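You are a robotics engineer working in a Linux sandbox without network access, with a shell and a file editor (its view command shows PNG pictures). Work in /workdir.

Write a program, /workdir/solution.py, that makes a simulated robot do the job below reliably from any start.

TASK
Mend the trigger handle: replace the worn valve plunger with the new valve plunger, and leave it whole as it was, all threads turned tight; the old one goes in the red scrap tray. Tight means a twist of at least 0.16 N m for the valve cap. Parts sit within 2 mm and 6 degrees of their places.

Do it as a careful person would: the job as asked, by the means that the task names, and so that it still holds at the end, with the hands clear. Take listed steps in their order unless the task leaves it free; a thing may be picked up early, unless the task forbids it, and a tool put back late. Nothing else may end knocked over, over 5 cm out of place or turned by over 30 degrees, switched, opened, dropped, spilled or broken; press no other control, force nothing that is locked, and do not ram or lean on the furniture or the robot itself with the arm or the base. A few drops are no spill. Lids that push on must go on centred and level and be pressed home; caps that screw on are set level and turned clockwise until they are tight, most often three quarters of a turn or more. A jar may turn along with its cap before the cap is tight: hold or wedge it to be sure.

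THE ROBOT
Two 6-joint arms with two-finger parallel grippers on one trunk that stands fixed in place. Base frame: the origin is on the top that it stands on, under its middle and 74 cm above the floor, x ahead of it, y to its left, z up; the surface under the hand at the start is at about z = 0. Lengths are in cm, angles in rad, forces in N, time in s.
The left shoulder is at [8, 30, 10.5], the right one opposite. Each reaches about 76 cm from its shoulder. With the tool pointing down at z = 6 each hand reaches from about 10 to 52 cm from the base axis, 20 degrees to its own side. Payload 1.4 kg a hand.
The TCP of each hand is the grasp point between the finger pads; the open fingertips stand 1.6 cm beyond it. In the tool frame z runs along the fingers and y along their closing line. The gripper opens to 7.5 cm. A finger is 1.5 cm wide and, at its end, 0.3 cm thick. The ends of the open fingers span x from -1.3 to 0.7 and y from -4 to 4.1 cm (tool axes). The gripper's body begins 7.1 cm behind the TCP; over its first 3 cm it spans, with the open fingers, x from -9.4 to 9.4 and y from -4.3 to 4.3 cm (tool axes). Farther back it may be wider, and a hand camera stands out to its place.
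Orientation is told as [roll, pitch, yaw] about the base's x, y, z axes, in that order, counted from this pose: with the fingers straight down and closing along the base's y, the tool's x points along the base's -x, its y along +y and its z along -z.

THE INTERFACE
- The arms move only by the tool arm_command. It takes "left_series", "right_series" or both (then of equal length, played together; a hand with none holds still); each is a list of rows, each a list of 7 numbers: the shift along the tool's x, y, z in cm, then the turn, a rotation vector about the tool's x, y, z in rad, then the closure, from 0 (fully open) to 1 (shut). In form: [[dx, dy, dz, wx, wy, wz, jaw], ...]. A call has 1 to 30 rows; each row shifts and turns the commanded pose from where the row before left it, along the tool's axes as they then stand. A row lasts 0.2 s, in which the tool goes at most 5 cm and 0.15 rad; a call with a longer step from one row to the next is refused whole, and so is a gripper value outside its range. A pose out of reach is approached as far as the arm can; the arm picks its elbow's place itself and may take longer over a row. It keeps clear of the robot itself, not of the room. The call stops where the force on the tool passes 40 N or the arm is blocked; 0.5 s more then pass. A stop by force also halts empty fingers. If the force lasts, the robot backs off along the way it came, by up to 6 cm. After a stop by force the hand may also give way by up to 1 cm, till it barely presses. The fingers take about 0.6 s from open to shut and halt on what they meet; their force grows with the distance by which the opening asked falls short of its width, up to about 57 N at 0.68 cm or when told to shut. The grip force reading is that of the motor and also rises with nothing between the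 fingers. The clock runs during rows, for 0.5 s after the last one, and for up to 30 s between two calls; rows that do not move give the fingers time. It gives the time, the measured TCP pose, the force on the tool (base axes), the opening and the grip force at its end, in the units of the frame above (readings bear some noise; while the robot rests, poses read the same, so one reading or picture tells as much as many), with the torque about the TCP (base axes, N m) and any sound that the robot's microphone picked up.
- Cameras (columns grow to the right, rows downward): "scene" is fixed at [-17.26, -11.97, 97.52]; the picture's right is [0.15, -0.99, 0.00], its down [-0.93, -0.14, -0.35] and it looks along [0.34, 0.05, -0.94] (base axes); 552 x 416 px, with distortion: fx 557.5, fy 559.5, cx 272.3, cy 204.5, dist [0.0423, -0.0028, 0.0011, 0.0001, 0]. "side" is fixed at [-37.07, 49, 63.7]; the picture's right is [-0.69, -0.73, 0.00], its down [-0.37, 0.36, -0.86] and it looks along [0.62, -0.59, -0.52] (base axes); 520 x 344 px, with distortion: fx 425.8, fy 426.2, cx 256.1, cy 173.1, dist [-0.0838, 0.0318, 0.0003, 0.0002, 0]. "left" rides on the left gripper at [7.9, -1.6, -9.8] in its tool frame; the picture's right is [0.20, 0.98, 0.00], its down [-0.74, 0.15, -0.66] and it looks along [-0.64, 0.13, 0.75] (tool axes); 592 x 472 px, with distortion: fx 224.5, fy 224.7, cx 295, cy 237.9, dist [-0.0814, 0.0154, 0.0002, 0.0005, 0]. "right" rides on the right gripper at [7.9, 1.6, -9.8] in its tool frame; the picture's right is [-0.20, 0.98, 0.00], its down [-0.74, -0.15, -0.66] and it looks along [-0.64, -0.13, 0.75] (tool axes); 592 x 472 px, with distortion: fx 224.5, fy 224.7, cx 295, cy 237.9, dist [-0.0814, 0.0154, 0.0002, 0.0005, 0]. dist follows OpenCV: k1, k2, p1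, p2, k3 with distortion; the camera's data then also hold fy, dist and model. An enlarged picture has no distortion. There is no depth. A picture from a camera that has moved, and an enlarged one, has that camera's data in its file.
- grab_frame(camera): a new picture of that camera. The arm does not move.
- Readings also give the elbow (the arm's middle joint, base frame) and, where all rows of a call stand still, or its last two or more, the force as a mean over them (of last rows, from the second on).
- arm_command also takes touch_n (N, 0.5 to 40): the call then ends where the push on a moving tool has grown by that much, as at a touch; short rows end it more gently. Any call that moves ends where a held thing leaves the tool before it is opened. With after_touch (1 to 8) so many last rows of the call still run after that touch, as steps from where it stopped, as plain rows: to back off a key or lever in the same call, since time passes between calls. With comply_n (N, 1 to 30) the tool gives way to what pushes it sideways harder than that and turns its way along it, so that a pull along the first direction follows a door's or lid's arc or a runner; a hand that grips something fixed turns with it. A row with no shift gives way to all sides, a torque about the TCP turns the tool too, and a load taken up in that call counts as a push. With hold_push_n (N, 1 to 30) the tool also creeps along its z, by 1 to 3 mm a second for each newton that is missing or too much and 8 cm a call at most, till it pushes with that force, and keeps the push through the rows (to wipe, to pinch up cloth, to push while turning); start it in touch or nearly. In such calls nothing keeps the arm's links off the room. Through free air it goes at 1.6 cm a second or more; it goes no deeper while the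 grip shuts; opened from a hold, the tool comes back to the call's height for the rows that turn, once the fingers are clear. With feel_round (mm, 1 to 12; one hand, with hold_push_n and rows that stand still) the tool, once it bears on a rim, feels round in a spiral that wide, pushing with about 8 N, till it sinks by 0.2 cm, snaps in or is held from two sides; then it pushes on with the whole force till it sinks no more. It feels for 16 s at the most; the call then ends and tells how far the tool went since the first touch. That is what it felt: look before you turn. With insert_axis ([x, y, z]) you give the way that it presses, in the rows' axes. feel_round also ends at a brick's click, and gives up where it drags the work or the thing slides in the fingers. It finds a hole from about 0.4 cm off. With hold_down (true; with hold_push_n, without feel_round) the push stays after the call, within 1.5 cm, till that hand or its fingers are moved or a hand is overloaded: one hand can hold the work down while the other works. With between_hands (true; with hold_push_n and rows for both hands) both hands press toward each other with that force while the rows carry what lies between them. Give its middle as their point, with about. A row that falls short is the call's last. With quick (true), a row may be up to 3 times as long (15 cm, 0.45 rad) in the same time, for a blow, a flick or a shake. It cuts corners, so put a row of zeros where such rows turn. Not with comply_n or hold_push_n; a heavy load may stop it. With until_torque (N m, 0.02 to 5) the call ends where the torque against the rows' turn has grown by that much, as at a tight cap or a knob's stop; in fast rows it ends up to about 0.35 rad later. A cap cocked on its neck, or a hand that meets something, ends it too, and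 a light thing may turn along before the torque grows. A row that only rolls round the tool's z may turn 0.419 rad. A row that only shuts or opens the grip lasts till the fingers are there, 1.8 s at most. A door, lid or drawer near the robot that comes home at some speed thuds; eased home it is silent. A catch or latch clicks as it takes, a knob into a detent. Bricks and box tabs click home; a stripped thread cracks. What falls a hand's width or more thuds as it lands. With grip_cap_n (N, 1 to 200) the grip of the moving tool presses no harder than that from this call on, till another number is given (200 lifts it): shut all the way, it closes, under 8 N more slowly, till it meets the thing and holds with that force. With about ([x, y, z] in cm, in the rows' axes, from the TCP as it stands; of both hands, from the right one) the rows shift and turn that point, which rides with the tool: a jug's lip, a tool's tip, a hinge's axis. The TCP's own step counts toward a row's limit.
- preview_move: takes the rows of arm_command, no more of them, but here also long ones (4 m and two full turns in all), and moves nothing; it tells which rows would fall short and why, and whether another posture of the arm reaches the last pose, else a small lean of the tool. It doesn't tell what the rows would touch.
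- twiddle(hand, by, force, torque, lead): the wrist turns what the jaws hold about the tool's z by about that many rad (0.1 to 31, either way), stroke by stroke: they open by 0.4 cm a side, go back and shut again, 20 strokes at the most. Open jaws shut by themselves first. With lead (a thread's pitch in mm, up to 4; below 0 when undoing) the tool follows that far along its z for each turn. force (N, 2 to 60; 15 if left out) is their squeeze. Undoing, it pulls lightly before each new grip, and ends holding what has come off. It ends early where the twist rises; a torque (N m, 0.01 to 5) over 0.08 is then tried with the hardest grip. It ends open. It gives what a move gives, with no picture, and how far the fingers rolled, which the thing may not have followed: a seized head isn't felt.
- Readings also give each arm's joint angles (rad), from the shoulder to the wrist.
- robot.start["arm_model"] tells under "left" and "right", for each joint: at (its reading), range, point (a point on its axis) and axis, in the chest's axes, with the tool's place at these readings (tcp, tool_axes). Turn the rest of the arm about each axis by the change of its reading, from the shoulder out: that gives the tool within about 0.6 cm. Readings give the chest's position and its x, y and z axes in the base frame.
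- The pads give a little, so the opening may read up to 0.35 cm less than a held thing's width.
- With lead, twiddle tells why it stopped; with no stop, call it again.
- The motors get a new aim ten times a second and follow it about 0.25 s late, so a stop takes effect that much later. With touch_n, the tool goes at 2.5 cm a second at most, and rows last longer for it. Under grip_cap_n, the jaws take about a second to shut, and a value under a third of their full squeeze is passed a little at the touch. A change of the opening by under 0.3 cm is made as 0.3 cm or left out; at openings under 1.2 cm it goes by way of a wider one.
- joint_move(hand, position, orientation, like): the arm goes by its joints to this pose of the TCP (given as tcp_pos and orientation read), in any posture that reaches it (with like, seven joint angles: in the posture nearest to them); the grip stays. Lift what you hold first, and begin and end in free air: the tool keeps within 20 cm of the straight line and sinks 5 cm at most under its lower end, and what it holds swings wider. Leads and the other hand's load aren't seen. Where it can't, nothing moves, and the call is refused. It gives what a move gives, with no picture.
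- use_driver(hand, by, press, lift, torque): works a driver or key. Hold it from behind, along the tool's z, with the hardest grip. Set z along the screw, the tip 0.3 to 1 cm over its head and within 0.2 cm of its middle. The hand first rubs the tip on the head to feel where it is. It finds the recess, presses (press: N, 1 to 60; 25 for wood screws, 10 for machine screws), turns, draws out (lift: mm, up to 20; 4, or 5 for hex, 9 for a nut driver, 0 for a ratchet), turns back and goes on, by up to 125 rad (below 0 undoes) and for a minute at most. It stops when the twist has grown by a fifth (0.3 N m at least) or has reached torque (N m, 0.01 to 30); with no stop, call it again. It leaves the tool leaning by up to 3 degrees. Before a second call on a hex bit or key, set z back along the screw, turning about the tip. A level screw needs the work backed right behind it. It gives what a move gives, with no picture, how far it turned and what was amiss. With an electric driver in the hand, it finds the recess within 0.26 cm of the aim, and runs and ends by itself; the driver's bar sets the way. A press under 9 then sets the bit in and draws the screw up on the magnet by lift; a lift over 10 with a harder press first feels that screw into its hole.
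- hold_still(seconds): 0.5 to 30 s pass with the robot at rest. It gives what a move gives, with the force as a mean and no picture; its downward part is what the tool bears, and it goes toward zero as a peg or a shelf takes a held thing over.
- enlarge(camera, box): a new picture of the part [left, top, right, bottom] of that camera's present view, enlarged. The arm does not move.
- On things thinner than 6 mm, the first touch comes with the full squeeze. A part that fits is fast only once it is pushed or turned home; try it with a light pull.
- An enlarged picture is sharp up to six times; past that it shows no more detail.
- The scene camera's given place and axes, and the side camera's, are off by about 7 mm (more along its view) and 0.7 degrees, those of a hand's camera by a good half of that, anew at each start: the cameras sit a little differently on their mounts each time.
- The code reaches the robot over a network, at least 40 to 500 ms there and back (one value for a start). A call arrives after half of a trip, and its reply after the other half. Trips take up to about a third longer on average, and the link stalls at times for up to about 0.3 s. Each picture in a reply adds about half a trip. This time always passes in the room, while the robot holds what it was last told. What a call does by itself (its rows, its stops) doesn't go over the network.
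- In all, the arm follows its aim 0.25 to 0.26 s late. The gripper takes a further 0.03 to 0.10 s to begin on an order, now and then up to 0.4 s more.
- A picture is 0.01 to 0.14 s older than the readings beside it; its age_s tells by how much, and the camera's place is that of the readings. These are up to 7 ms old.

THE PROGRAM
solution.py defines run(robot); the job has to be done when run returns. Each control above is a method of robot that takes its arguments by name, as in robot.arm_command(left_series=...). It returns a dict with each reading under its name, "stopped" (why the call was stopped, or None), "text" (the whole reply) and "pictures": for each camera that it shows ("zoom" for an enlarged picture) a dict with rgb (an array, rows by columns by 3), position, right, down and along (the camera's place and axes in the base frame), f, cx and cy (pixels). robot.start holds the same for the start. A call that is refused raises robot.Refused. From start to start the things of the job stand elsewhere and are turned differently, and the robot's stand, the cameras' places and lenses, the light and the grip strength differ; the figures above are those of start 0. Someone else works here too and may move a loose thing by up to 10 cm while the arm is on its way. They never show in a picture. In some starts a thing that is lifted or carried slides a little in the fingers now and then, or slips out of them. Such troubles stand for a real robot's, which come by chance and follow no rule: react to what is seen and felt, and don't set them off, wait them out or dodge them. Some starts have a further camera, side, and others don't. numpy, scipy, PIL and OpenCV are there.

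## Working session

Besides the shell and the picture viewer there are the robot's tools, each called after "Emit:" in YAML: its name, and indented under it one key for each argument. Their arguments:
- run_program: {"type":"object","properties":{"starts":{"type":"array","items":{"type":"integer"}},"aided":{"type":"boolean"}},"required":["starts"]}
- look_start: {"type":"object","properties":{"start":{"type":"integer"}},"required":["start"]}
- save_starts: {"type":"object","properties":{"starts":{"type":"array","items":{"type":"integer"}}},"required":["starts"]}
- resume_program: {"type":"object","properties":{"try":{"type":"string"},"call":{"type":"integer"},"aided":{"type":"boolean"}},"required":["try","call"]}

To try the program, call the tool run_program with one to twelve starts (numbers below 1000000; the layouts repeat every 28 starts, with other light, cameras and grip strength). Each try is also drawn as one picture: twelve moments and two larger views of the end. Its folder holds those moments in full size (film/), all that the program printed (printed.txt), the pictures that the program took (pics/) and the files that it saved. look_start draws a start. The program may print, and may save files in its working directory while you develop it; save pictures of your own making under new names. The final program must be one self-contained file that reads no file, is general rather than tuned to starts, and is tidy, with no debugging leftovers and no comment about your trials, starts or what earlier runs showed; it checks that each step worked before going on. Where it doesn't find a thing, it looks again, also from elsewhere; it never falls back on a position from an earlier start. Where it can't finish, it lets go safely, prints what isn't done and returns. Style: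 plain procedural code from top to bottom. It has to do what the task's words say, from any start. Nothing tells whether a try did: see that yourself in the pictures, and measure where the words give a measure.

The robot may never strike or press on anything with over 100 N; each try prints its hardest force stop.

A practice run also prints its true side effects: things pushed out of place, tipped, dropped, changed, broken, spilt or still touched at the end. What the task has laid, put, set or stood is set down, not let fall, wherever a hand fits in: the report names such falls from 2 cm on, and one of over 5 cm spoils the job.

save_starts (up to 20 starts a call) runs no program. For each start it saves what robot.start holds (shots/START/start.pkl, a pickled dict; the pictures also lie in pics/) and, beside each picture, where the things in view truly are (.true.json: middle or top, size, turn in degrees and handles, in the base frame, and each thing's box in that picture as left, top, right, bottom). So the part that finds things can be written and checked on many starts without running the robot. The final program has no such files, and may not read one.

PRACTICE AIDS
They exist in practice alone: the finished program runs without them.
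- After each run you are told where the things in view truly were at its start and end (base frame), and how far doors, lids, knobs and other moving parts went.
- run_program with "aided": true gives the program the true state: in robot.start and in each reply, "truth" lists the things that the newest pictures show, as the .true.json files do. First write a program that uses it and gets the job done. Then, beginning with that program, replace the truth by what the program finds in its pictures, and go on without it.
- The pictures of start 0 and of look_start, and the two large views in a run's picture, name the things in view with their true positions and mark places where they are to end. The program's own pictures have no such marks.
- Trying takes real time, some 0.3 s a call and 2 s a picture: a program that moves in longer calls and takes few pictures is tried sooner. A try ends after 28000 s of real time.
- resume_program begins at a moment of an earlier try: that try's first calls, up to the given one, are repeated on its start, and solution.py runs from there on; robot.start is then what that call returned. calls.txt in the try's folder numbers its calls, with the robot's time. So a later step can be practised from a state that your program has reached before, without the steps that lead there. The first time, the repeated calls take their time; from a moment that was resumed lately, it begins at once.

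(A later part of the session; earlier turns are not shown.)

```bash
cd /workdir && cat src/c_motion.py
```

```text
# ---------------------------------------------------------------- keeping clear

LOW = 4.5           # things on the bench that are not looked for are no higher than this
LEAST_BEND = 0.75   # with a straighter elbow, friction reads as a great force on the tool
CLAMPS = -13.86, 6.23       # where the handle's two clamps stand along its x

CELL = 0.25
BENCH = np.stack(np.meshgrid(np.arange(-10, 76, CELL), np.arange(-76, 76, CELL), 0, indexing="ij"), -1)[:, :, 0]


def box(pose, low, high):
    low, high = np.array(low, float), np.array(high, float)
    return inverse(pose @ frame((low + high) / 2)), (high - low) / 2


def valve_top(job):
    return max([NECK] + [PARTS[name].seat + PARTS[name].height for name in job.stack])


def obstacles(job):
    """For each thing: how far to keep off it, and boxes that cover it."""
    foot = [box(flat(0, 0, yaw), [-5, -2.2, 0], [5, 2.2, 4.2]) for yaw in (0, 1.05, 2.1)]
    found = {"foot": (1.5, foot), "post": (5, [box(np.eye(4), [-3, -3, 0], [3, 3, 11]),
                                               box(frame(11 * UP, turn([0, -0.35, 0])), [-2, -2, 0], [2, 2, 80])])}
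    for name, pose in job.places.items():
        if name == "handle":
            found[name] = 1.5, [box(pose, [-17.9, -3, 0], [12.2, 3, 1]), box(pose, [-17.3, -1.6, 0], [13.2, 1.6, 6.1]),
                                *(box(pose, [x - 0.8, -2.5, 0], [x + 0.8, 2.5, 6.1]) for x in CLAMPS)]
            found["valve"] = 1.5, [box(pose, [-1.4, -1.4, 0], [1.4, 1.4, valve_top(job)])]
        elif name == "leaflet":
            face = pose @ frame([0, -9.65, 0], turn([-0.518, 0, 0]))
            found[name] = 5, [box(face, [-20, 0, 0], [20, 0.6, 29.5]), box(pose, [-21, -9.65, 0], [21, 9.65, 0.6]),
                              box(pose, [-10, -1, 0], [10, 9, 15])]
        elif name == "tray":
            found[name] = 1.5, [box(pose, [x - a, y - b, 0], [x + a, y + b, 3]) for x, y, a, b in
                                ((-6.8, 0, 0.2, 5), (6.8, 0, 0.2, 5), (0, -4.8, 7, 0.2), (0, 4.8, 7, 0.2))]
        else:
            radius, height = PARTS[name].radius, PARTS[name].height
            found[name] = 2.5, [box(pose, [-radius, -radius, 0], [radius, radius, height])]
    return found


def box_distance(boxes, points):
    gaps = np.array([np.abs(carry(into, points)) - half for into, half in boxes])
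    return (np.linalg.norm(np.maximum(gaps, 0), axis=-1) + np.minimum(gaps.max(-1), 0)).min(0)


def at_cells(grid, points):
    """What a map of the bench holds under these points."""
    index = np.clip((points[..., :2] - BENCH[0, 0, :2]) / CELL + 0.5, 0, np.array(grid.shape) - 1).astype(int)
    return grid[index[..., 0], index[..., 1]]


def crowding(job, postures, floor=LOW, ignore=(), gap=None, bare=None):
    """For each posture: a cost that grows as the arm nears things, and its least distance from them.

    Only the fingers and their load may go below the height of low things, down to the floor. Given a map of the
    bare bench, the whole hand may do so where that is bare.
    """
    arm, other = job.arm, job.other
    centres, radii = arm_spheres(arm, postures, arm.gap if gap is None else gap)
    if arm.held and arm.held in ignore:
        centres, radii = centres[:, :-3], radii[:-3]
    rooms = [(margin, box_distance(boxes, centres) - radii)
             for name, (margin, boxes) in obstacles(job).items() if name not in ignore]
    low = np.arange(len(radii)) >= FINGERS.start if bare is None else at_cells(bare, centres) > radii
    rooms.append((0.5, (centres[..., 2] - radii - np.where(low, floor, LOW))[:, HAND]))
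    stand = [box(flat(*arm.true.points[0, :2], 0), [-3.5, -3.5, 0], [3.5, 3.5, 12])]
    rooms.append((1.5, box_distance(stand, centres[:, HAND]) - radii[HAND]))
    apart = np.linalg.norm(centres[:, HAND, None] - centres[:, None, :UPPER_ARM.stop], axis=-1) - radii[HAND, None]
    rooms += [(1.5, (apart[..., UPPER_ARM] - radii[UPPER_ARM]).min(-1)), (1.2, apart[..., SHOULDER].min(-1) - 5.9)]
    far, far_radii = arm_spheres(other, other.angles, other.gap)
    far, far_radii = far[0, far_radii > 1.5], far_radii[far_radii > 1.5]
    big = radii > 1.5
    rooms.append((8, (np.linalg.norm(centres[:, big, None] - far, axis=-1) - far_radii).min(-1) - radii[big]))
    cost = sum((np.maximum(1 - room / margin, 0) ** 2).sum(1) for margin, room in rooms)
    return cost, np.min([room.min(1) for _, room in rooms], 0)


def bearing(arm, point):
    x, y = point[:2] - arm.true.points[0, :2]
    return np.arctan2(y, x)


def aimed(arm, point, roll=0.0, lean=0.0):
    """The tool at a point, rolled from the arm's own bearing, its fingers leaning outward from straight down."""
    return frame(point, turn([0, 0, bearing(arm, point)]) @ turn([0, -lean, 0]) @ turn([0, 0, roll]) @ DOWN)


def reach(arm, pose, seed=None):
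    """The posture that has the tool at the pose, or None where the joints cannot take it."""
    if seed is None:
        seed = [bearing(arm, pose[:3, 3]) * arm.true.axes[0, 2], 0.3, 1.4, 1.0, 1.57, 0]
    posture, solved = solve(arm.true, pose, seed)
    posture[5] = wrap(posture[5])
    room = np.minimum(posture - arm.limits[:, 0], arm.limits[:, 1] - posture)
    within = (room > [0.05, 0.05, 0.1, 0.03, 0.05, 0.1]).all() and posture[2] > LEAST_BEND
    return posture if solved and within else None


def leaned(arm, pose, seed=None):
    """The posture for a pose, with the tool leaning outward about its load's foot as far as the wrist needs."""
    about = frame(carry(pose, arm.hold[:3, 3] if arm.held else PAD))
    across = turn([0, 0, bearing(arm, pose[:3, 3])]) @ [0, -1, 0]
    for lean in 0.004 * np.arange(17) ** 2:
        posture = reach(arm, about @ frame([0, 0, 0], turn(lean * across)) @ inverse(about) @ pose, seed)
        if posture is not None:
            return posture
    return None


def through(postures, pace=0.06):
    """Evenly spaced postures along the straight legs between the given ones."""
    legs = [np.linspace(a, b, 2 + int(np.abs((b - a) * [1, 1, 1, 0.5, 0.5, 0.5]).max() / pace))[1:]
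            for a, b in zip(postures, postures[1:])]
    return np.vstack(legs)


def way_points(arm, start, goal):
    """Postures that a way may pass: near its ends, and with the arm drawn in at several bearings and rolls."""
    near = [leaned(arm, raised(tool_pose(arm.true, end), lift), end) for end in (start, goal) for lift in (2, 4, 7)]
    near += [end + [swing, 0, 0, 0, 0, 0] for end in (start, goal) for swing in (-0.3, -0.15, 0.15, 0.3)]
    drawn = [reach(arm, aimed(arm, arm.true.points[0] * [1, 1, 0] + [radius, 0, height], 0, lean))
             for radius, height, lean in ((15, 15, 0.1), (20, 20, 0.3), (28, 15, 0.1), (26, 25, 0.5), (36, 20, 0.4))]
    swings = [(start[0] + goal[0]) / 2] + [end[0] + swing for end in (start, goal) for swing in (-0.3, 0, 0.3)]
    return np.array([posture for posture in near if posture is not None]
                    + [[swing, *posture[1:5], roll] for posture in drawn if posture is not None
                       for swing in swings for roll in (start[5], goal[5], -1.4, 0, 1.4)])


def plan(job, goal):
    """The least crowded way from the present posture to the goal, by up to two way points; None if all are blocked."""
    start, blocked = job.arm.angles, 1000
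    ends_cost, ends_room = crowding(job, [start, goal])
    least = min(ends_room.min(), 0.5) - 0.7

    def rate(legs):
        steps = [through(leg) for leg in legs]
        cost, room = crowding(job, np.vstack(steps))
        cost = 0.03 + np.maximum(cost - ends_cost.max(), 0) + blocked * (room < least)
        return np.add.reduceat(cost, np.cumsum([0] + [len(leg) for leg in steps[:-1]]))

    ways = [(rate([[start, goal]])[0], [])]
    if ways[0][0] > 0.03 * len(through([start, goal])) + 0.05:
        points = way_points(job.arm, start, goal)
        out, back = rate([[start, point] for point in points]), rate([[point, goal] for point in points])
        pairs = [(first, last) for first in np.argsort(out)[:16] for last in np.argsort(back)[:16]]
        between = rate([points[[first, last]] for first, last in pairs])
        ways += [(cost, [point]) for cost, point in zip(out + back, points)]
        ways += [(out[first] + cost + back[last], points[[first, last]]) for cost, (first, last) in zip(between, pairs)]
    cost, points = min(ways, key=lambda way: way[0])
    return through([start, *points, goal], 0.1) if cost < blocked else None


# ---------------------------------------------------------------- moving

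PLAY = np.array([-0.0026, 0, 0, 0, 0, 0])       # how far a link stays behind its motor, by its last way of turning
MOST_SLACK = np.array([0.04, 0.11, 0.09, 0.05, 0.04, 0.045])


def tool_now(arm):
    return tool_pose(arm.true, arm.angles + PLAY * arm.heading)


def slack_of(arm):
    """How far each joint's command lies beyond its reading."""
    return solve(arm.read, arm.command, arm.angles)[0] - arm.angles


def note(job, reply):
    arm, before = job.arm, job.arm.angles
    take_readings(arm, reply)
    arm.heading = np.where(np.abs(arm.angles - before) > 0.002, np.sign(arm.angles - before), arm.heading)
    stopped = bool(reply["stopped"]) or "commanded pose is now" in reply["text"]
    if stopped:
        arm.command = arm.tcp
    if arm.held and arm.gap < 0.72 * PARTS[arm.held].width:
        name, arm.held = arm.held, None
        raise Slipped(f"the {name} slipped out of the fingers")
    return not stopped


def send(job, commands, rest=1, **options):
    """Command these joint readings in turn; False where the call was stopped."""
    arm, rows = job.arm, []
    for posture in commands:
        goal = tool_pose(arm.read, np.clip(posture, arm.limits[:, 0] + 0.005, arm.limits[:, 1] - 0.005))
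        step = step_of(inverse(arm.command) @ goal)
        for left in range(1 + int(max(np.linalg.norm(step[:3]) / 4, np.linalg.norm(step[3:]) / 0.145)), 0, -1):
            step = step_of(inverse(arm.command) @ goal) / left
            row = np.r_[np.round(step[:3], 2), np.round(step[3:], 3)]
            arm.command = arm.command @ nudge(row)
            rows.append([*row.tolist(), arm.jaw])
    rows += [[0, 0, 0, 0, 0, 0, arm.jaw]] * rest
    for first in range(0, len(rows), 30):
        if not note(job, job.robot.arm_command(**{arm.hand + "_series": rows[first:first + 30]}, **options)):
            return False
    return True


def learn_slack(job, last_way):
    """A joint that has just run freely rests at one edge of its slack.

    More slack than a joint can have means that the robot has shifted the command; that is then set anew.
    """
    arm, slack = job.arm, slack_of(job.arm)
    if (np.abs(slack) > MOST_SLACK).any():
        note(job, job.robot.joint_move(hand=arm.hand, **arm.reading))
        arm.command = arm.tcp
        return
    for joint in np.flatnonzero(last_way):
        edge = int(last_way[joint] > 0)
        miss = np.clip(slack[joint] - arm.band[edge, joint], -0.02, 0.02)
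        arm.band[edge, joint] += 0.7 * miss
        arm.band[1 - edge, joint] -= 0.35 * miss
    middle, half = arm.band.mean(0), np.clip((arm.band[1] - arm.band[0]) / 2, 0.003, 0.035)
    arm.band = np.array([middle - half, middle + half])


def follow(job, postures, free=True, **options):
    """Run through postures, each command leading its joint by the slack that it has to take up."""
    arm = job.arm
    angles, slack, commands = arm.angles, np.clip(slack_of(arm), *arm.band), []
    for posture in postures:
        change = posture - angles
        slack = np.clip(slack + 8 * change, *arm.band)
        angles = angles + change
        commands.append(angles + slack)
    done = send(job, commands, **options)
    if done and free:
        learn_slack(job, np.sign(change) * (np.abs(change) > 0.006))
    return done


def settle(job, pose, within=0.06, tries=6):
    """Bring the tool to the pose by small corrections of single joints; tells how far off it stays."""
    arm = job.arm
    goal = leaned(arm, pose, arm.angles)
    if goal is None:
        return np.inf
    pose = tool_pose(arm.true, goal)
    for _ in range(tries):
        off = step_of(inverse(pose) @ tool_now(arm))
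        if np.linalg.norm(off[:3] * [1, 1, 0.5]) < within and np.linalg.norm(off[3:]) < 0.12 * within:
            break
        before, slack = arm.angles, slack_of(arm)
        error = goal - PLAY * arm.heading - arm.angles
        moving = np.abs(error) > within * np.array([0.018, 0.022, 0.022, 0.03, 0.03, 0.1])
        ahead = np.where(error > 0, np.maximum(arm.band[1], slack), np.minimum(arm.band[0], slack))
        resting = (slack + arm.band.mean(0)) / 2
        if not send(job, [arm.angles + np.where(moving, error + np.clip(ahead, -0.06, 0.06), resting)]):
            break
        learn_slack(job, np.sign(error) * moving * (np.sign(error) * (arm.angles - before) > 0.001))
    return np.linalg.norm(tool_now(arm)[:3, 3] - pose[:3, 3])


def straight(job, pose, pace=0.6, free=True, **options):
    """Take the tool along a straight line to the pose."""
    arm = job.arm
    start, postures = tool_now(arm), [arm.angles]
    step = step_of(inverse(start) @ pose)
    count = 1 + int(max(np.linalg.norm(step[:3]) / pace, np.linalg.norm(step[3:]) / 0.12))
    for i in range(1, count + 1):
        posture = leaned(arm, start @ nudge(step * i / count), postures[-1])
        if posture is not None:
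            postures.append(posture)
    return len(postures) > 1 and follow(job, postures[1:], free, **options)


def rise(job, height):
    """Take the tool straight up till its fingertips, and what it holds, are at a height."""
    arm = job.arm
    for _ in range(4):
        now = tool_now(arm)
        lowest = min(carry(now, [0, 0, 1.6])[2], (now @ arm.hold)[2, 3] if arm.held else np.inf)
        if lowest > height - 0.5:
            return
        straight(job, raised(now, height - lowest))


def edge_away(job):
    """Take the tool a little way toward where the arm has the most room."""
    arm = job.arm
    near = [leaned(arm, frame(shift) @ tool_now(arm), arm.angles) for shift in lattice([-4, 0, 4], [-4, 0, 4], [0, 2])]
    ways = [through([arm.angles, posture], 0.03) for posture in near if posture is not None]
    if ways:
        follow(job, min(ways, key=lambda way: crowding(job, way)[0].mean()))


def travel(job, goal):
    """Go to a posture through free air, planning anew after a stop; False if there is no way."""
    for _ in range(0 if goal is None else 6):
        rise(job, LOW)
        way = plan(job, goal)
        if way is not None:
            if follow(job, way) or np.abs(job.arm.angles - goal).max() < 0.04:
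                return True
        elif crowding(job, job.arm.angles)[0][0] > 0.5:
            edge_away(job)
        else:
            break
    return False


def over(arm, tool, height):
    """The tool's pose so high over the given one.

    Far out the joints jerk against each other, which would press the cap into the spring, so over a far valve
    the shoulder alone moves the cap.
    """
    lever, posture = np.linalg.norm((tool[:3, 3] - arm.true.points[0])[:2]) - 2, reach(arm, tool)
    if arm.held != "cap" or tool[2, 3] < NECK or lever < 22 or posture is None:
        return raised(tool, height)
    return tool_pose(arm.true, posture - [0, height / lever, 0, 0, 0, 0])


def get_over(job, tool, lift):
    """Go to where the tool stands so high over a pose; False if there is no way."""
    return travel(job, leaned(job.arm, over(job.arm, tool, lift), leaned(job.arm, tool)))


def hover(job, tool, lift):
    if not get_over(job, tool, lift):
        raise Unfinished("the arm found no free way")


def set_jaw(job, gap, force=None):
    """Open the fingers to a gap, or with a force shut them on what lies between."""
    arm = job.arm
    arm.jaw = round(float(np.clip(1 - gap / 7.5, 0, 1)), 3)
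    send(job, [], 2, **({"grip_cap_n": force} if force else {}))


def relax(job):
    """Take the push off the joints without moving them."""
    send(job, [job.arm.angles + job.arm.band.mean(0)])
```

```bash
cd /workdir && cat src/d_edges.py src/e_calib.py
```

```text
# ---------------------------------------------------------------- fitting a thing's edges to a picture

SEAM = 0.95     # the height of the dark line round the cap

# Mixes of red, green and blue that are higher inside an edge than outside it.
PALE, DIM, BRIGHT, RUSTY, GOLDEN, BLUISH, UNGREEN = range(7)
MIXES = np.array([[1, -0.6, 1], [-0.6, -0.6, -0.6], [0.6, 0.6, 0.6], [1.2, -1, -0.4], [0.8, 0.3, -1.1],
                  [-0.5, -0.7, 1.2], [1.4, -1.9, 0.5]], np.float32)


def line_edge(start, end, outward, count, mix):
    """Edge points as rows of place, direction, outward side and colour mix."""
    start, end = np.array(start, float), np.array(end, float)
    places = start + (np.arange(count)[:, None] + 0.5) / count * (end - start)
    return np.c_[places, np.tile([*unit(end - start), *outward, mix], (count, 1))]


def spokes_at(angles):
    return np.c_[np.cos(angles), np.sin(angles), 0 * angles]


def arc_edge(centre, radius, count, mix, middle=0.0, half=np.pi, outward=None):
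    spokes = spokes_at(middle + half * (2 * (np.arange(count) + 0.5) / count - 1))
    sides = spokes if outward is None else np.tile(outward, (count, 1))
    return np.c_[np.array(centre) + radius * spokes, np.cross(UP, spokes), sides, np.full(count, mix)]


def finger_edges(eye):
    """The outlines of the two open fingers in the tool frame, as the hand's camera has them."""
    far = [0.8, 3.79, 1.6], [1, 4.16, -1.68], [1.08, 5.03, -4], [-1.02, 3.75, 1.03], [-4.65, 3.75, -3.93]
    near = [0.78, 3.88, 1.6], [0.95, 4.36, -1.63], [1.09, 5.23, -4], [-1.16, 3.75, 1.03], [-3.75, 3.75, -3.93]
    edges = []
    for corners, side in ((far, -np.sign(eye[1])), (near, np.sign(eye[1]))):
        tip, knuckle, root, heel, back = np.array(corners) * [1, side, 1]
        edges += [line_edge(tip + 0.08 * (knuckle - tip), knuckle, [0, side, 0], 14, DIM),
                  line_edge(knuckle, root, [0, side, 0], 24, DIM), line_edge(heel, back, [0, -side, 0], 30, DIM)]
    return np.vstack(edges)


def handle_edges(eye):
    """The edges of the clamped handle that an eye at this place in its frame can see."""
    edges = []
    for side, end in ((-1, -17.84), (1, 12.16)):
        edges.append(line_edge([-16.8, 3 * side, 0.72], [11.2, 3 * side, 0.72], [0, side, 0], 60, PALE))
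        edges.append(line_edge([end, -2, 0.72], [end, 2, 0.72], [side, 0, 0], 14, PALE))
        for x in CLAMPS:
            z = 5.41 if side * (eye[0] - x) > 0.8 else 5.81
            edges.append(line_edge([x + 0.8 * side, -2.2, z], [x + 0.8 * side, 2.2, z], [side, 0, 0], 18, DIM))
            z = 5.41 if side * eye[1] > 2.4 else 5.81
            edges.append(line_edge([x - 0.6, 2.41 * side, z], [x + 0.6, 2.41 * side, z], [0, side, 0], 7, DIM))
            if abs(eye[0] - x) < eye[2]:
                edges.append(arc_edge([x, 1.71 * side, 6], 0.4, 14, BRIGHT))
        angle = np.arctan2(eye[2] - 4.6, eye[1]) + side * np.arccos(1.36 / np.hypot(eye[1], eye[2] - 4.6))
        outward = np.array([0, np.cos(angle), np.sin(angle)])
        edges.append(line_edge([-11, 0, 4.6] + 1.36 * outward, [-2.2, 0, 4.6] + 1.36 * outward, outward, 24, RUSTY))
    edges.append(arc_edge([0, 0, 9.13], 1.45, 30, GOLDEN, np.arctan2(-eye[1], -eye[0]), np.pi / 2))
    edges = np.vstack(edges)
    rays = unit(eye - edges[:, :3])
    x, y, z = np.moveaxis(edges[:, None, :3] + rays[:, None] * np.arange(0.3, 16, 0.3)[:, None], 2, 0)
    level, mix, off_axis = edges[:, 2:3], edges[:, 9:], np.hypot(y, z - 4.5)
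    hidden = (x > -12.2) & (x < -1.5) & (off_axis < 1.6) & (mix != RUSTY)
    hidden |= (level < 1) & (x > -17) & (x < 12.8) & (off_axis < np.where((x > -14.3) & (x < 4.9), 1.15, 0.8))
    hidden |= (level < 1) & (x > -10) & (x < 0) & (np.abs(y) < 1) & (z > 1) & (z < 4)
    hidden |= (np.abs(x) < 1.9) & (np.abs(y) < 1.9) & (z > 1) & (z < 6.1)
    hidden |= (np.hypot(x, y) < 1.7) & (z > 5) & (z < 9.4) & (mix != GOLDEN)
    clamp = (np.abs(x[..., None] - CLAMPS).min(-1) < 0.95) & (np.abs(y) < 2.55) & (z < 6.1)
    hidden |= clamp & (mix != DIM) & (mix != BRIGHT) | clamp & (level < 1)
    return edges[~hidden.any(1)]


def ring_edges(eye, mix):
    """The edges of a plunger's sealing rings. Like the other parts, it stands on its origin."""
    toward = np.arctan2(eye[1], eye[0])
    return np.vstack([arc_edge(z * UP, radius, count, mix, toward, half, outward)
                      for low, high, radius in ((0.39, 0.77, 0.745), (1.38, 1.76, 0.745), (3.63, 4.14, 0.46))
                      for z, count, half, outward in ((low, 20, 1.25, -UP), (high, 14, 0.8, UP))])


def plunger_edges(eye, ring, metal):
    """The edges of the shoulder, the top and the rings."""
    return np.vstack([arc_edge(2.14 * UP, 0.74, 36, metal, np.arctan2(eye[1], eye[0]), 2.1),
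                      arc_edge(4.4 * UP, 0.46, 30, metal), ring_edges(eye, ring)])


def spring_edges(eye):
    """The two sides of the spring's square wire, wherever no other coil stands next to them."""
    turns = np.arange(129) / 16
    corners = 0.61 * spokes_at(2 * np.pi * turns) + np.outer(np.interp(turns, [0, 1, 7, 8], [0, 0.2, 2.4, 2.6]), UP)
    places = np.linspace(corners[:-1], corners[1:], 9, axis=1)[:, 1::2].reshape(-1, 3)
    along = np.repeat(unit(np.diff(corners, axis=0)), 4, 0)
    across = unit(np.cross(along, places - eye))
    half = 0.085 * np.maximum(np.abs((across * np.cross(along, UP)).sum(1)), np.abs(across[:, 2]))
    edges = np.vstack([np.c_[places + side * half[:, None] * across, along, side * across, [UNGREEN] * len(half)][::2]
                       for side in (-1, 1)])
    rays = unit(edges[:, :3] + 0.02 * edges[:, 6:9] - eye)
    return edges[(np.square(places - eye).sum(1) - np.square(rays @ (places - eye).T) > half ** 2).all(1)]


def cap_edges(eye):
    """The cap's lobed foot, its sides, and the chamfer round its top."""
    toward, angles = np.arctan2(eye[1], eye[0]), np.arange(144) * np.pi / 72
    rim = (1.46 + 0.04 * np.cos(12 * angles))[:, None] * spokes_at(angles)
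    along = unit(np.roll(rim, -1, 0) - np.roll(rim, 1, 0))
    foot = np.c_[rim + 0.11 * UP, along, np.cross(along, UP), [GOLDEN] * len(rim)]
    aside = wrap(np.arctan2(eye[1] - rim[:, 1], eye[0] - rim[:, 0]) - toward)
    return np.vstack([foot[np.abs(wrap(angles - toward)) < 1.1], arc_edge(3.08 * UP, 1.455, 40, BRIGHT, toward, 1),
                      arc_edge(3.2 * UP, 1.33, 24, DIM, toward, 1),
                      arc_edge(3.2 * UP, 1.372, 36, GOLDEN, toward + np.pi, 1),
                      *(line_edge(side + UP, side + 2.6 * UP, unit(side), 12, GOLDEN)
                        for side in rim[[aside.argmin(), aside.argmax()]])])


def outline_edges(eye, drums, ends, mix):
    """The outline, from any side, of drums (low, high, radius) on one axis, with their two ends (height, radius)."""
    toward, edges = np.arctan2(eye[1], eye[0]), []
    for low, high, radius in drums:
        half = np.arccos(min(radius / np.hypot(eye[0], eye[1]), 1))
        edges += [line_edge(radius * side + low * UP, radius * side + high * UP, side, 20, mix)
                  for side in spokes_at(toward + np.array([-half, half]))]
    for (z, radius), way in zip(ends, (-1, 1)):
        edges.append(arc_edge(z * UP, radius, 16, mix, toward + np.pi * (way * (eye[2] - z) > 0), 1.1, way * UP))
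    return np.vstack(edges)


def standing_edges(name, eye):
    if name == "cap":
        return cap_edges(eye)
    if name == "spring":
        return spring_edges(eye)
    return plunger_edges(eye, *((BLUISH, GOLDEN) if name == "new plunger" else (BRIGHT, RUSTY)))


def fallen_edges(name, eye):
    """A part's outline, and what tells its foot from its top: the cap's seam or the plunger's rings."""
    if name == "spring":
        return outline_edges(eye, [(0.1, 2.5, 0.67)], [(0.03, 0.6), (2.57, 0.6)], UNGREEN)
    if name == "cap":
        seam = [arc_edge((SEAM + 0.03 * way) * UP, 1.47, 24, DIM, np.arctan2(eye[1], eye[0]), 1, way * UP)
                for way in (-1, 1)]
        return np.vstack([outline_edges(eye, [(0.15, 3, 1.48)], [(0.03, 1.42), (3.18, 1.38)], GOLDEN), *seam])
    return np.vstack([outline_edges(eye, [(0.25, 2.1, 0.74), (2.5, 4.3, 0.42)], [(0, 0.58), (4.5, 0.33)], UNGREEN),
                      ring_edges(eye, BLUISH if name == "new plunger" else BRIGHT)])


def behind_fingers(view, points):
    """Which points, given in the camera's frame, the fingers of its own hand hide."""
    camera, gap = view.grip
    x, y, z = np.moveaxis(carry(camera, points[:, None] * np.arange(0.6, 1, 0.008)[:, None]), 2, 0)
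    rise, beside = 1.7 - z, np.abs(y) - gap / 2
    return ((rise > 0) & (beside > 0) & (beside < 0.4 + 0.2 * rise) & (x < 1) & (x > -0.8 - 0.7 * rise)).any(1)


def edge_pixels(view, pose, edges):
    """Pixels of edge points of a thing at a pose, their outward normals, and whether they can be seen."""
    into = inverse(view.pose) @ pose
    local = carry(into, edges[:, :3])
    pixels = to_pixels(view, local)
    along, outward = (to_pixels(view, carry(into, edges[:, :3] + 0.02 * edges[:, i:i + 3])) - pixels for i in (3, 6))
    normals = along[:, ::-1] * [-1, 1] / (np.linalg.norm(along, axis=1)[:, None] + 1e-9)
    row, column, seen = pixel_index(view, pixels)
    if view.robot is not None:
        seen &= local[:, 2] < view.robot[row, column]
    if view.grip is not None:
        seen &= ~behind_fingers(view, local)
    return pixels, normals * np.sign((normals * outward).sum(1))[:, None], seen


def sample_mix(image, pixels, edges):
    """Each edge point's colour mix at its pixels (point, sample, xy)."""
    pixels = pixels.astype(np.float32)
    colours = cv2.remap(image, pixels[..., 0], pixels[..., 1], cv2.INTER_LINEAR, borderMode=cv2.BORDER_REPLICATE)
    return (colours * MIXES[edges[:, 9].astype(int), None]).sum(2)


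def smoothed(view, blur):
    """The picture blurred, and brought to a common brightness by the bench's green."""
    green = colour_maps(view)[..., GREEN] > 0.5
    gain = np.clip(120 / np.median(view.rgb[..., 1][green]), 0.7, 1.6) if green.mean() > 0.05 else 1
    return cv2.GaussianBlur(view.rgb.astype(np.float32) * np.float32(gain), (0, 0), blur)


def find_edges(image, pixels, normals, edges, width, grain):
    """How far along its normal each edge point's strongest nearby edge lies, and whether it has one."""
    offsets = np.arange(-width - 1.5, width + 1.6, 0.5) * grain
    across = pixels[:, None] + normals[:, None] * offsets[:, None]
    aside = grain * normals[:, None, ::-1] * [-1, 1]
    profile = sum(sample_mix(image, across + i * aside, edges) for i in (-1, 0, 1)) / 3
    drop, offsets = profile[:, :-4] - profile[:, 4:], offsets[2:-2]
    peaks = (drop[:, 1:-1] >= drop[:, :-2]) & (drop[:, 1:-1] >= drop[:, 2:]) & (drop[:, 1:-1] > 12)
    peak = 1 + (peaks * drop[:, 1:-1] * np.exp(-0.5 * (offsets[1:-1] / grain / width) ** 2)).argmax(1)
    before, top, after = (drop[np.arange(len(peak)), peak + i] for i in (-1, 0, 1))
    fraction = 0.25 * grain * (after - before) / np.maximum(2 * top - before - after, 1e-3)
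    return offsets[peak] + np.clip(fraction, -grain, grain), peaks.any(1)


def fit_edges(view, image, model, pose, prior, spread, widths, grain=1.0):
    """Move a thing from a pose till its edges lie on the picture's, held toward a prior pose by the six spreads.

    The result has the pose, its covariance, and how many of the visible edge points fit.
    """
    for width in widths:
        edges = model(carry(inverse(pose), view.pose[:3, 3]))
        pixels, normals, seen = edge_pixels(view, pose, edges)
        misses, found = find_edges(image, pixels, normals, edges, width, grain)
        targets, found = pixels + normals * misses[:, None], found & seen
        kinds, bleed = np.eye(len(MIXES))[edges[found, 9].astype(int)], np.zeros(len(MIXES))

        def residuals(trial):
            off = ((project(view, carry(trial, edges[found, :3])) - targets[found]) * normals[found]).sum(1)
            return np.r_[off / grain / 0.5 + kinds @ bleed, step_of(inverse(prior) @ trial) / spread]

        # Blur lets one colour bleed into the other, which shifts all edges of a mix alike.
        for _ in range(5):
            now = residuals(pose)
            slopes = np.array([residuals(pose @ nudge(step)) - now for step in 1e-3 * np.eye(6)]).T / 1e-3
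            slopes = np.c_[slopes, np.vstack([kinds, np.zeros((6, len(MIXES)))])]
            trust = np.r_[1 / (1 + (now[:-6] / max(0.7, width / 2.5)) ** 2), np.ones(6)]
            weight = slopes.T @ (slopes * trust[:, None]) + np.diag(np.r_[np.zeros(6), np.full(len(MIXES), 4)])
            step = -np.linalg.solve(weight, slopes.T @ (trust * now) + np.r_[np.zeros(6), 4 * bleed])
            pose, bleed = pose @ nudge(step), bleed + step[6:]
    fitting = int((np.abs(residuals(pose)[:-6]) < 1.3).sum())
    return SimpleNamespace(pose=pose, doubt=np.linalg.inv(weight)[:6, :6], fitting=fitting,
                           share=fitting / max(seen.sum(), 10))


def scatter_edges(view, model, guess, spread, blurs):
    """Poses near a guess whose edges lie on the picture's, found by scattering ever more finely; the best first."""
    edges = model(carry(inverse(guess), view.pose[:3, 3]))
    _, normals, seen = edge_pixels(view, guess, edges)
    keep = np.flatnonzero(seen)[::1 + seen.sum() // 160]
    if len(keep) < 10:
        return [guess]
    edges, normals, middle = edges[keep], normals[keep, None], edges[keep, :3].mean(0)
    random, steps, into = np.random.default_rng(0), np.zeros((40, 6)), inverse(view.pose) @ guess
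    for level, blur in enumerate(blurs):
        steps = np.vstack([steps, np.repeat(steps, 50, 0) + random.normal(size=(2000, 6)) * spread * 0.5 ** level])
        turns = Rotation.from_rotvec(steps[:, 3:]).as_matrix()
        points = ((edges[:, :3] - middle) @ turns.transpose(0, 2, 1)).transpose(1, 0, 2) + middle + steps[:, :3]
        pixels, image = to_pixels(view, carry(into, points)), smoothed(view, 0.7 * blur)
        drops = sample_mix(image, pixels - blur * normals, edges) - sample_mix(image, pixels + blur * normals, edges)
        scores = np.tanh(drops / 60).sum(0) - 0.5 * np.square(steps / (1.5 * spread)).sum(1)
        steps = steps[np.argsort(-scores)[:40]]
    return [guess @ frame(middle) @ nudge(step) @ frame(-middle) for step in steps[[0, 3, 10, 25, 39]]]


def fit_handle(view, guess, rough):
    """The handle's pose in a hand's view, or None."""
    image, spread = smoothed(view, 0.6), np.array([3, 3, 3, 0.15, 0.15, 0.3])
    fits = [] if rough else [fit_edges(view, image, handle_edges, guess, guess, spread, (4, 3, 2, 1.5))]
    if rough or fits[0].share < 0.75:
        scatter = np.array([0.8, 0.8, 1, 0.05, 0.05, 0.05]) * (1 if rough else 0.4)
        for trial in scatter_edges(view, handle_edges, guess, scatter, (7, 5, 3.5, 2.5, 2) if rough else (4, 3, 2)):
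            fits.append(fit_edges(view, image, handle_edges, trial, guess, spread, (4, 3, 2, 1.5)))
    best = max(fits, key=lambda fit: fit.fitting)
    return best if best.share > 0.62 and best.fitting > 80 else None


def fit_part(view, name, guess, spread):
    """A standing part's pose in an enlarged view, near a guess, or None."""
    model, looks, image, fits = partial(standing_edges, name), PARTS[name].looks, smoothed(view, 1.0), []
    spread = np.array([*spread, 0.01 + np.ptp(looks[:2]) / 2])
    for roll in looks:
        rolled = guess @ flat(0, 0, roll)
        for trial in scatter_edges(view, model, rolled, spread, (10, 6, 4, 2.5, 2))[:1 + 4 // len(looks)]:
            fits.append(fit_edges(view, image, model, trial, rolled, spread, (4, 3, 2), 1.3))
    best = max(fits, key=lambda fit: fit.fitting)
    rolled = guess[:3, :3].T @ best.pose[:3, :3]
    best.pose = best.pose @ flat(0, 0, np.arctan2(rolled[0, 1] - rolled[1, 0], rolled[0, 0] + rolled[1, 1]))
    return best if best.share > 0.5 and best.fitting > 30 else None


def fit_fallen(view, name, spot):
    """The pose of a part that lies on its side near a spot, or None; also None if the other plunger fits better."""
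    model, part, image, fits = partial(fallen_edges, name), PARTS[name], smoothed(view, 1.0), []
    spread = np.array([0.15, 0.6, 0.6, 0.2, 0.02, 0.01])
    for yaw in np.arange(16) * np.pi / 8:
        guess = flat(*spot[:2], yaw) @ frame([-part.height / 2, 0, part.radius], turn([0, np.pi / 2, 0]))
        trial = scatter_edges(view, model, guess, spread, (16, 10, 6, 3))[0]
        fits.append(fit_edges(view, image, model, trial, trial, spread, (6, 4, 3), 1.5))
    best = max(fits, key=lambda fit: fit.fitting)
    twins = [fit_edges(view, image, partial(fallen_edges, other), best.pose, best.pose, spread, (4, 3), 1.5).fitting
             for other in PARTS if other != name and PARTS[other] is part]
    return best if best.share > 0.4 and best.fitting > max([25, *twins]) else None

# ---------------------------------------------------------------- learning where the hand truly is

# The tool's roll, lean, height and distance behind the valve. Those after the ninth make up for any that fail.
VIEWPOINTS = [(0, 0.15, 16, 0), (0.8, 0.4, 20, 0), (1.3, 0.1, 14, 7), (1.5, 0, 13, 0), (0.6, 0, 12.5, 0),
              (-0.8, 0.4, 20, 0), (-1.3, 0.1, 14, 7), (-1.5, 0, 13, 0), (-0.6, 0, 12.5, 0),
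              (0, 0, 13, 4), (-0.4, 0.3, 18, 3), (0.4, 0.3, 18, 3), (1, 0, 13, 3), (-1, 0, 13, 3), (0, 0.5, 16, 0)]


def fit_fingers(picture, views, camera):
    """The tool's pose in its camera's frame. In the mean of several pictures only the fingers stay sharp."""
    view = make_view(picture)
    view.rgb = np.mean([view.rgb] + [other.rgb for other in views], 0).astype(np.uint8)
    view.pose, guess, image = np.eye(4), inverse(camera), smoothed(view, 0.6)
    spread = np.array([0.35, 0.35, 0.4, 0.005, 0.005, 0.005])
    best = max((fit_edges(view, image, finger_edges, trial, guess, spread, (4, 3, 2, 1.5))
                for trial in scatter_edges(view, finger_edges, guess, spread, (5, 3, 2))), key=lambda fit: fit.fitting)
    if best.share < 0.7:
        best.pose, best.doubt = guess, np.diag(spread ** 2)
    return best


def solve_calibration(arm, sightings, fingers, expected):
    """The arm's true chain, its camera's place and the handle's place that explain the sightings best.

    Each joint has an offset, and the whole arm stands shifted and tilted, such that ahead of it the tool is
    about where it is read.
    """
    spread = np.r_[0.005, 0.02, 0.02, 0.06, 0.02, 0.05, 2, 2, 1, [0.02] * 3, 1.5, 1.5, 0.07]
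    angles, foot = np.array([sighting.angles for sighting in sightings]), frame(arm.read.points[0])
    ahead = np.array([0, 0, 1.8, 1.35, 1.57, 0])
    mounting = np.linalg.cholesky(2 * fingers.doubt + np.diag(np.square([0.01] * 3 + [0.001] * 3)))

    def unpack(x):
        stand, read = foot @ nudge(x[6:12]) @ inverse(foot), arm.read
        chain = make_chain(read.zero - x[:6], carry(stand, read.points), read.axes @ stand[:3, :3].T, stand @ read.tool)
        return chain, inverse(fingers.pose @ nudge(mounting @ x[15:])), flat(*expected + x[12:15])

    def misses(x):
        chain, camera, handle = unpack(x)
        seen = [sighting.whiten @ step_of(inverse(tool @ camera @ sighting.handle) @ handle)
                for tool, sighting in zip(tool_pose(chain, angles), sightings)]
        shift = (tool_pose(chain, ahead) - tool_pose(arm.read, ahead))[:3, 3]
        return np.r_[np.ravel(seen), shift / 0.6, x[:15] / spread, x[15:]]

    result = least_squares(misses, np.zeros(21), loss="soft_l1", f_scale=1.5, x_scale=np.r_[spread, np.ones(6)],
                           max_nfev=40)
    return unpack(result.x)


def make_sighting(arm, view, fit):
    """What a fit of the handle tells the calibration, weighted by its own doubt and the arm's unevenness."""
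    lever = np.eye(6)
    lever[:3, 3:] = np.cross(np.eye(3), 9 * UP)
    doubt = 4 * fit.doubt + lever @ np.diag(np.square([0.05] * 3 + [0.003] * 3)) @ lever.T
    return SimpleNamespace(angles=arm.angles + PLAY * arm.heading, handle=inverse(view.pose) @ fit.pose,
                           whiten=np.linalg.inv(np.linalg.cholesky(doubt)))


def look(job, camera=None, box=None):
    """A new view; that of the working hand has its camera where the calibration puts it."""
    arm = job.arm
    camera = camera or arm.hand
    if box is None:
        view = make_view(job.robot.grab_frame(camera=camera)["pictures"][camera])
    else:
        view = make_view(job.robot.enlarge(camera=camera, box=box)["pictures"]["zoom"])
    if camera == arm.hand:
        view.pose = tool_now(arm) @ arm.camera
    else:
        view.pose = job.shift @ view.pose
    if box is None:
        view.robot = robot_depth(view, [arm, job.other])
    else:
        view.grip = arm.camera, arm.gap
    return view


def hand_view(job, tool=None):
    """The working hand's camera as it stands, or with the tool at a pose; its picture is not a new one."""
    arm = job.arm
    view = make_view(job.robot.start["pictures"][arm.hand])
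    view.pose = (tool_now(arm) if tool is None else tool) @ arm.camera
    return view


def look_closely(job, point, width):
    """An enlarged view from the working hand that is so many cm wide at the point; None if that is out of sight."""
    view = hand_view(job)
    size, middle = np.array(view.rgb.shape[1::-1]), project(view, point)
    if not pixel_index(view, middle)[2]:
        return None
    depth = carry(inverse(view.pose), point)[2]
    half = size / 2 * np.clip(width * view.lens[0, 0] / depth / size[0], 0.17, 0.9)
    middle = np.clip(middle, half, size - half)
    return look(job, box=np.rint(np.r_[middle - half, middle + half]).astype(int).tolist())


def viewpoint(job, roll, lean, height, back):
    """A free posture from which the hand's camera has the valve in sight, or None."""
    arm, valve = job.arm, job.places["handle"][:3, 3]
    outward = turn([0, 0, bearing(arm, valve)])[:, 0]
    for shift in (0, 2.5, -2.5, 5, -5):
        point = valve + height * UP + shift * outward - back * turn([0, 0, roll]) @ outward
        posture = leaned(arm, aimed(arm, point, roll, lean))
        if posture is not None and crowding(job, posture, 4.5)[0][0] < 0.5:
            return posture
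    return None


def calibrate(job):
    """Look at the handle from all round, to learn how the true arm and camera differ from their readings."""
    arm, surveyed, mount = job.arm, job.places["handle"], job.arm.camera
    sightings, views, postures, expected = [], [], [], step_of(surveyed)[[0, 1, 5]]
    for count, (roll, lean, height, back) in enumerate(VIEWPOINTS):
        if count >= 9 and len(sightings) >= 7:
            break
        if not travel(job, viewpoint(job, roll, lean, height if sightings else max(height, 16), back)):
            continue
        view, guess = look(job), job.places["handle"]
        views.append(view)
        postures.append(arm.angles)
        if len(sightings) < 2:
            place, score = locate([view], HANDLE_PROBES, 0.6, guess[:2, 3], 8)
            guess = flat(*place) if score > 0.4 else guess
        fit = fit_handle(view, guess, rough=len(sightings) < 4)
        if fit:
            sightings.append(make_sighting(arm, view, fit))
            fingers = fit_fingers(job.robot.start["pictures"][arm.hand], views, mount)
            arm.true, arm.camera, job.places["handle"] = solve_calibration(arm, sightings, fingers, expected)
    if len(sightings) < 4:
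        raise Unfinished("the hand's camera did not make out the handle")
    job.valve = job.places["handle"][:3, 3]
    job.shift = frame(job.valve - surveyed[:3, 3])
    job.places.update({name: job.shift @ pose for name, pose in job.places.items() if name != "handle"})
    for view in job.views:
        view.pose = job.shift @ view.pose
    for view, posture in zip(views, postures):
        view.pose = tool_pose(arm.true, posture) @ arm.camera
    job.views += views
```

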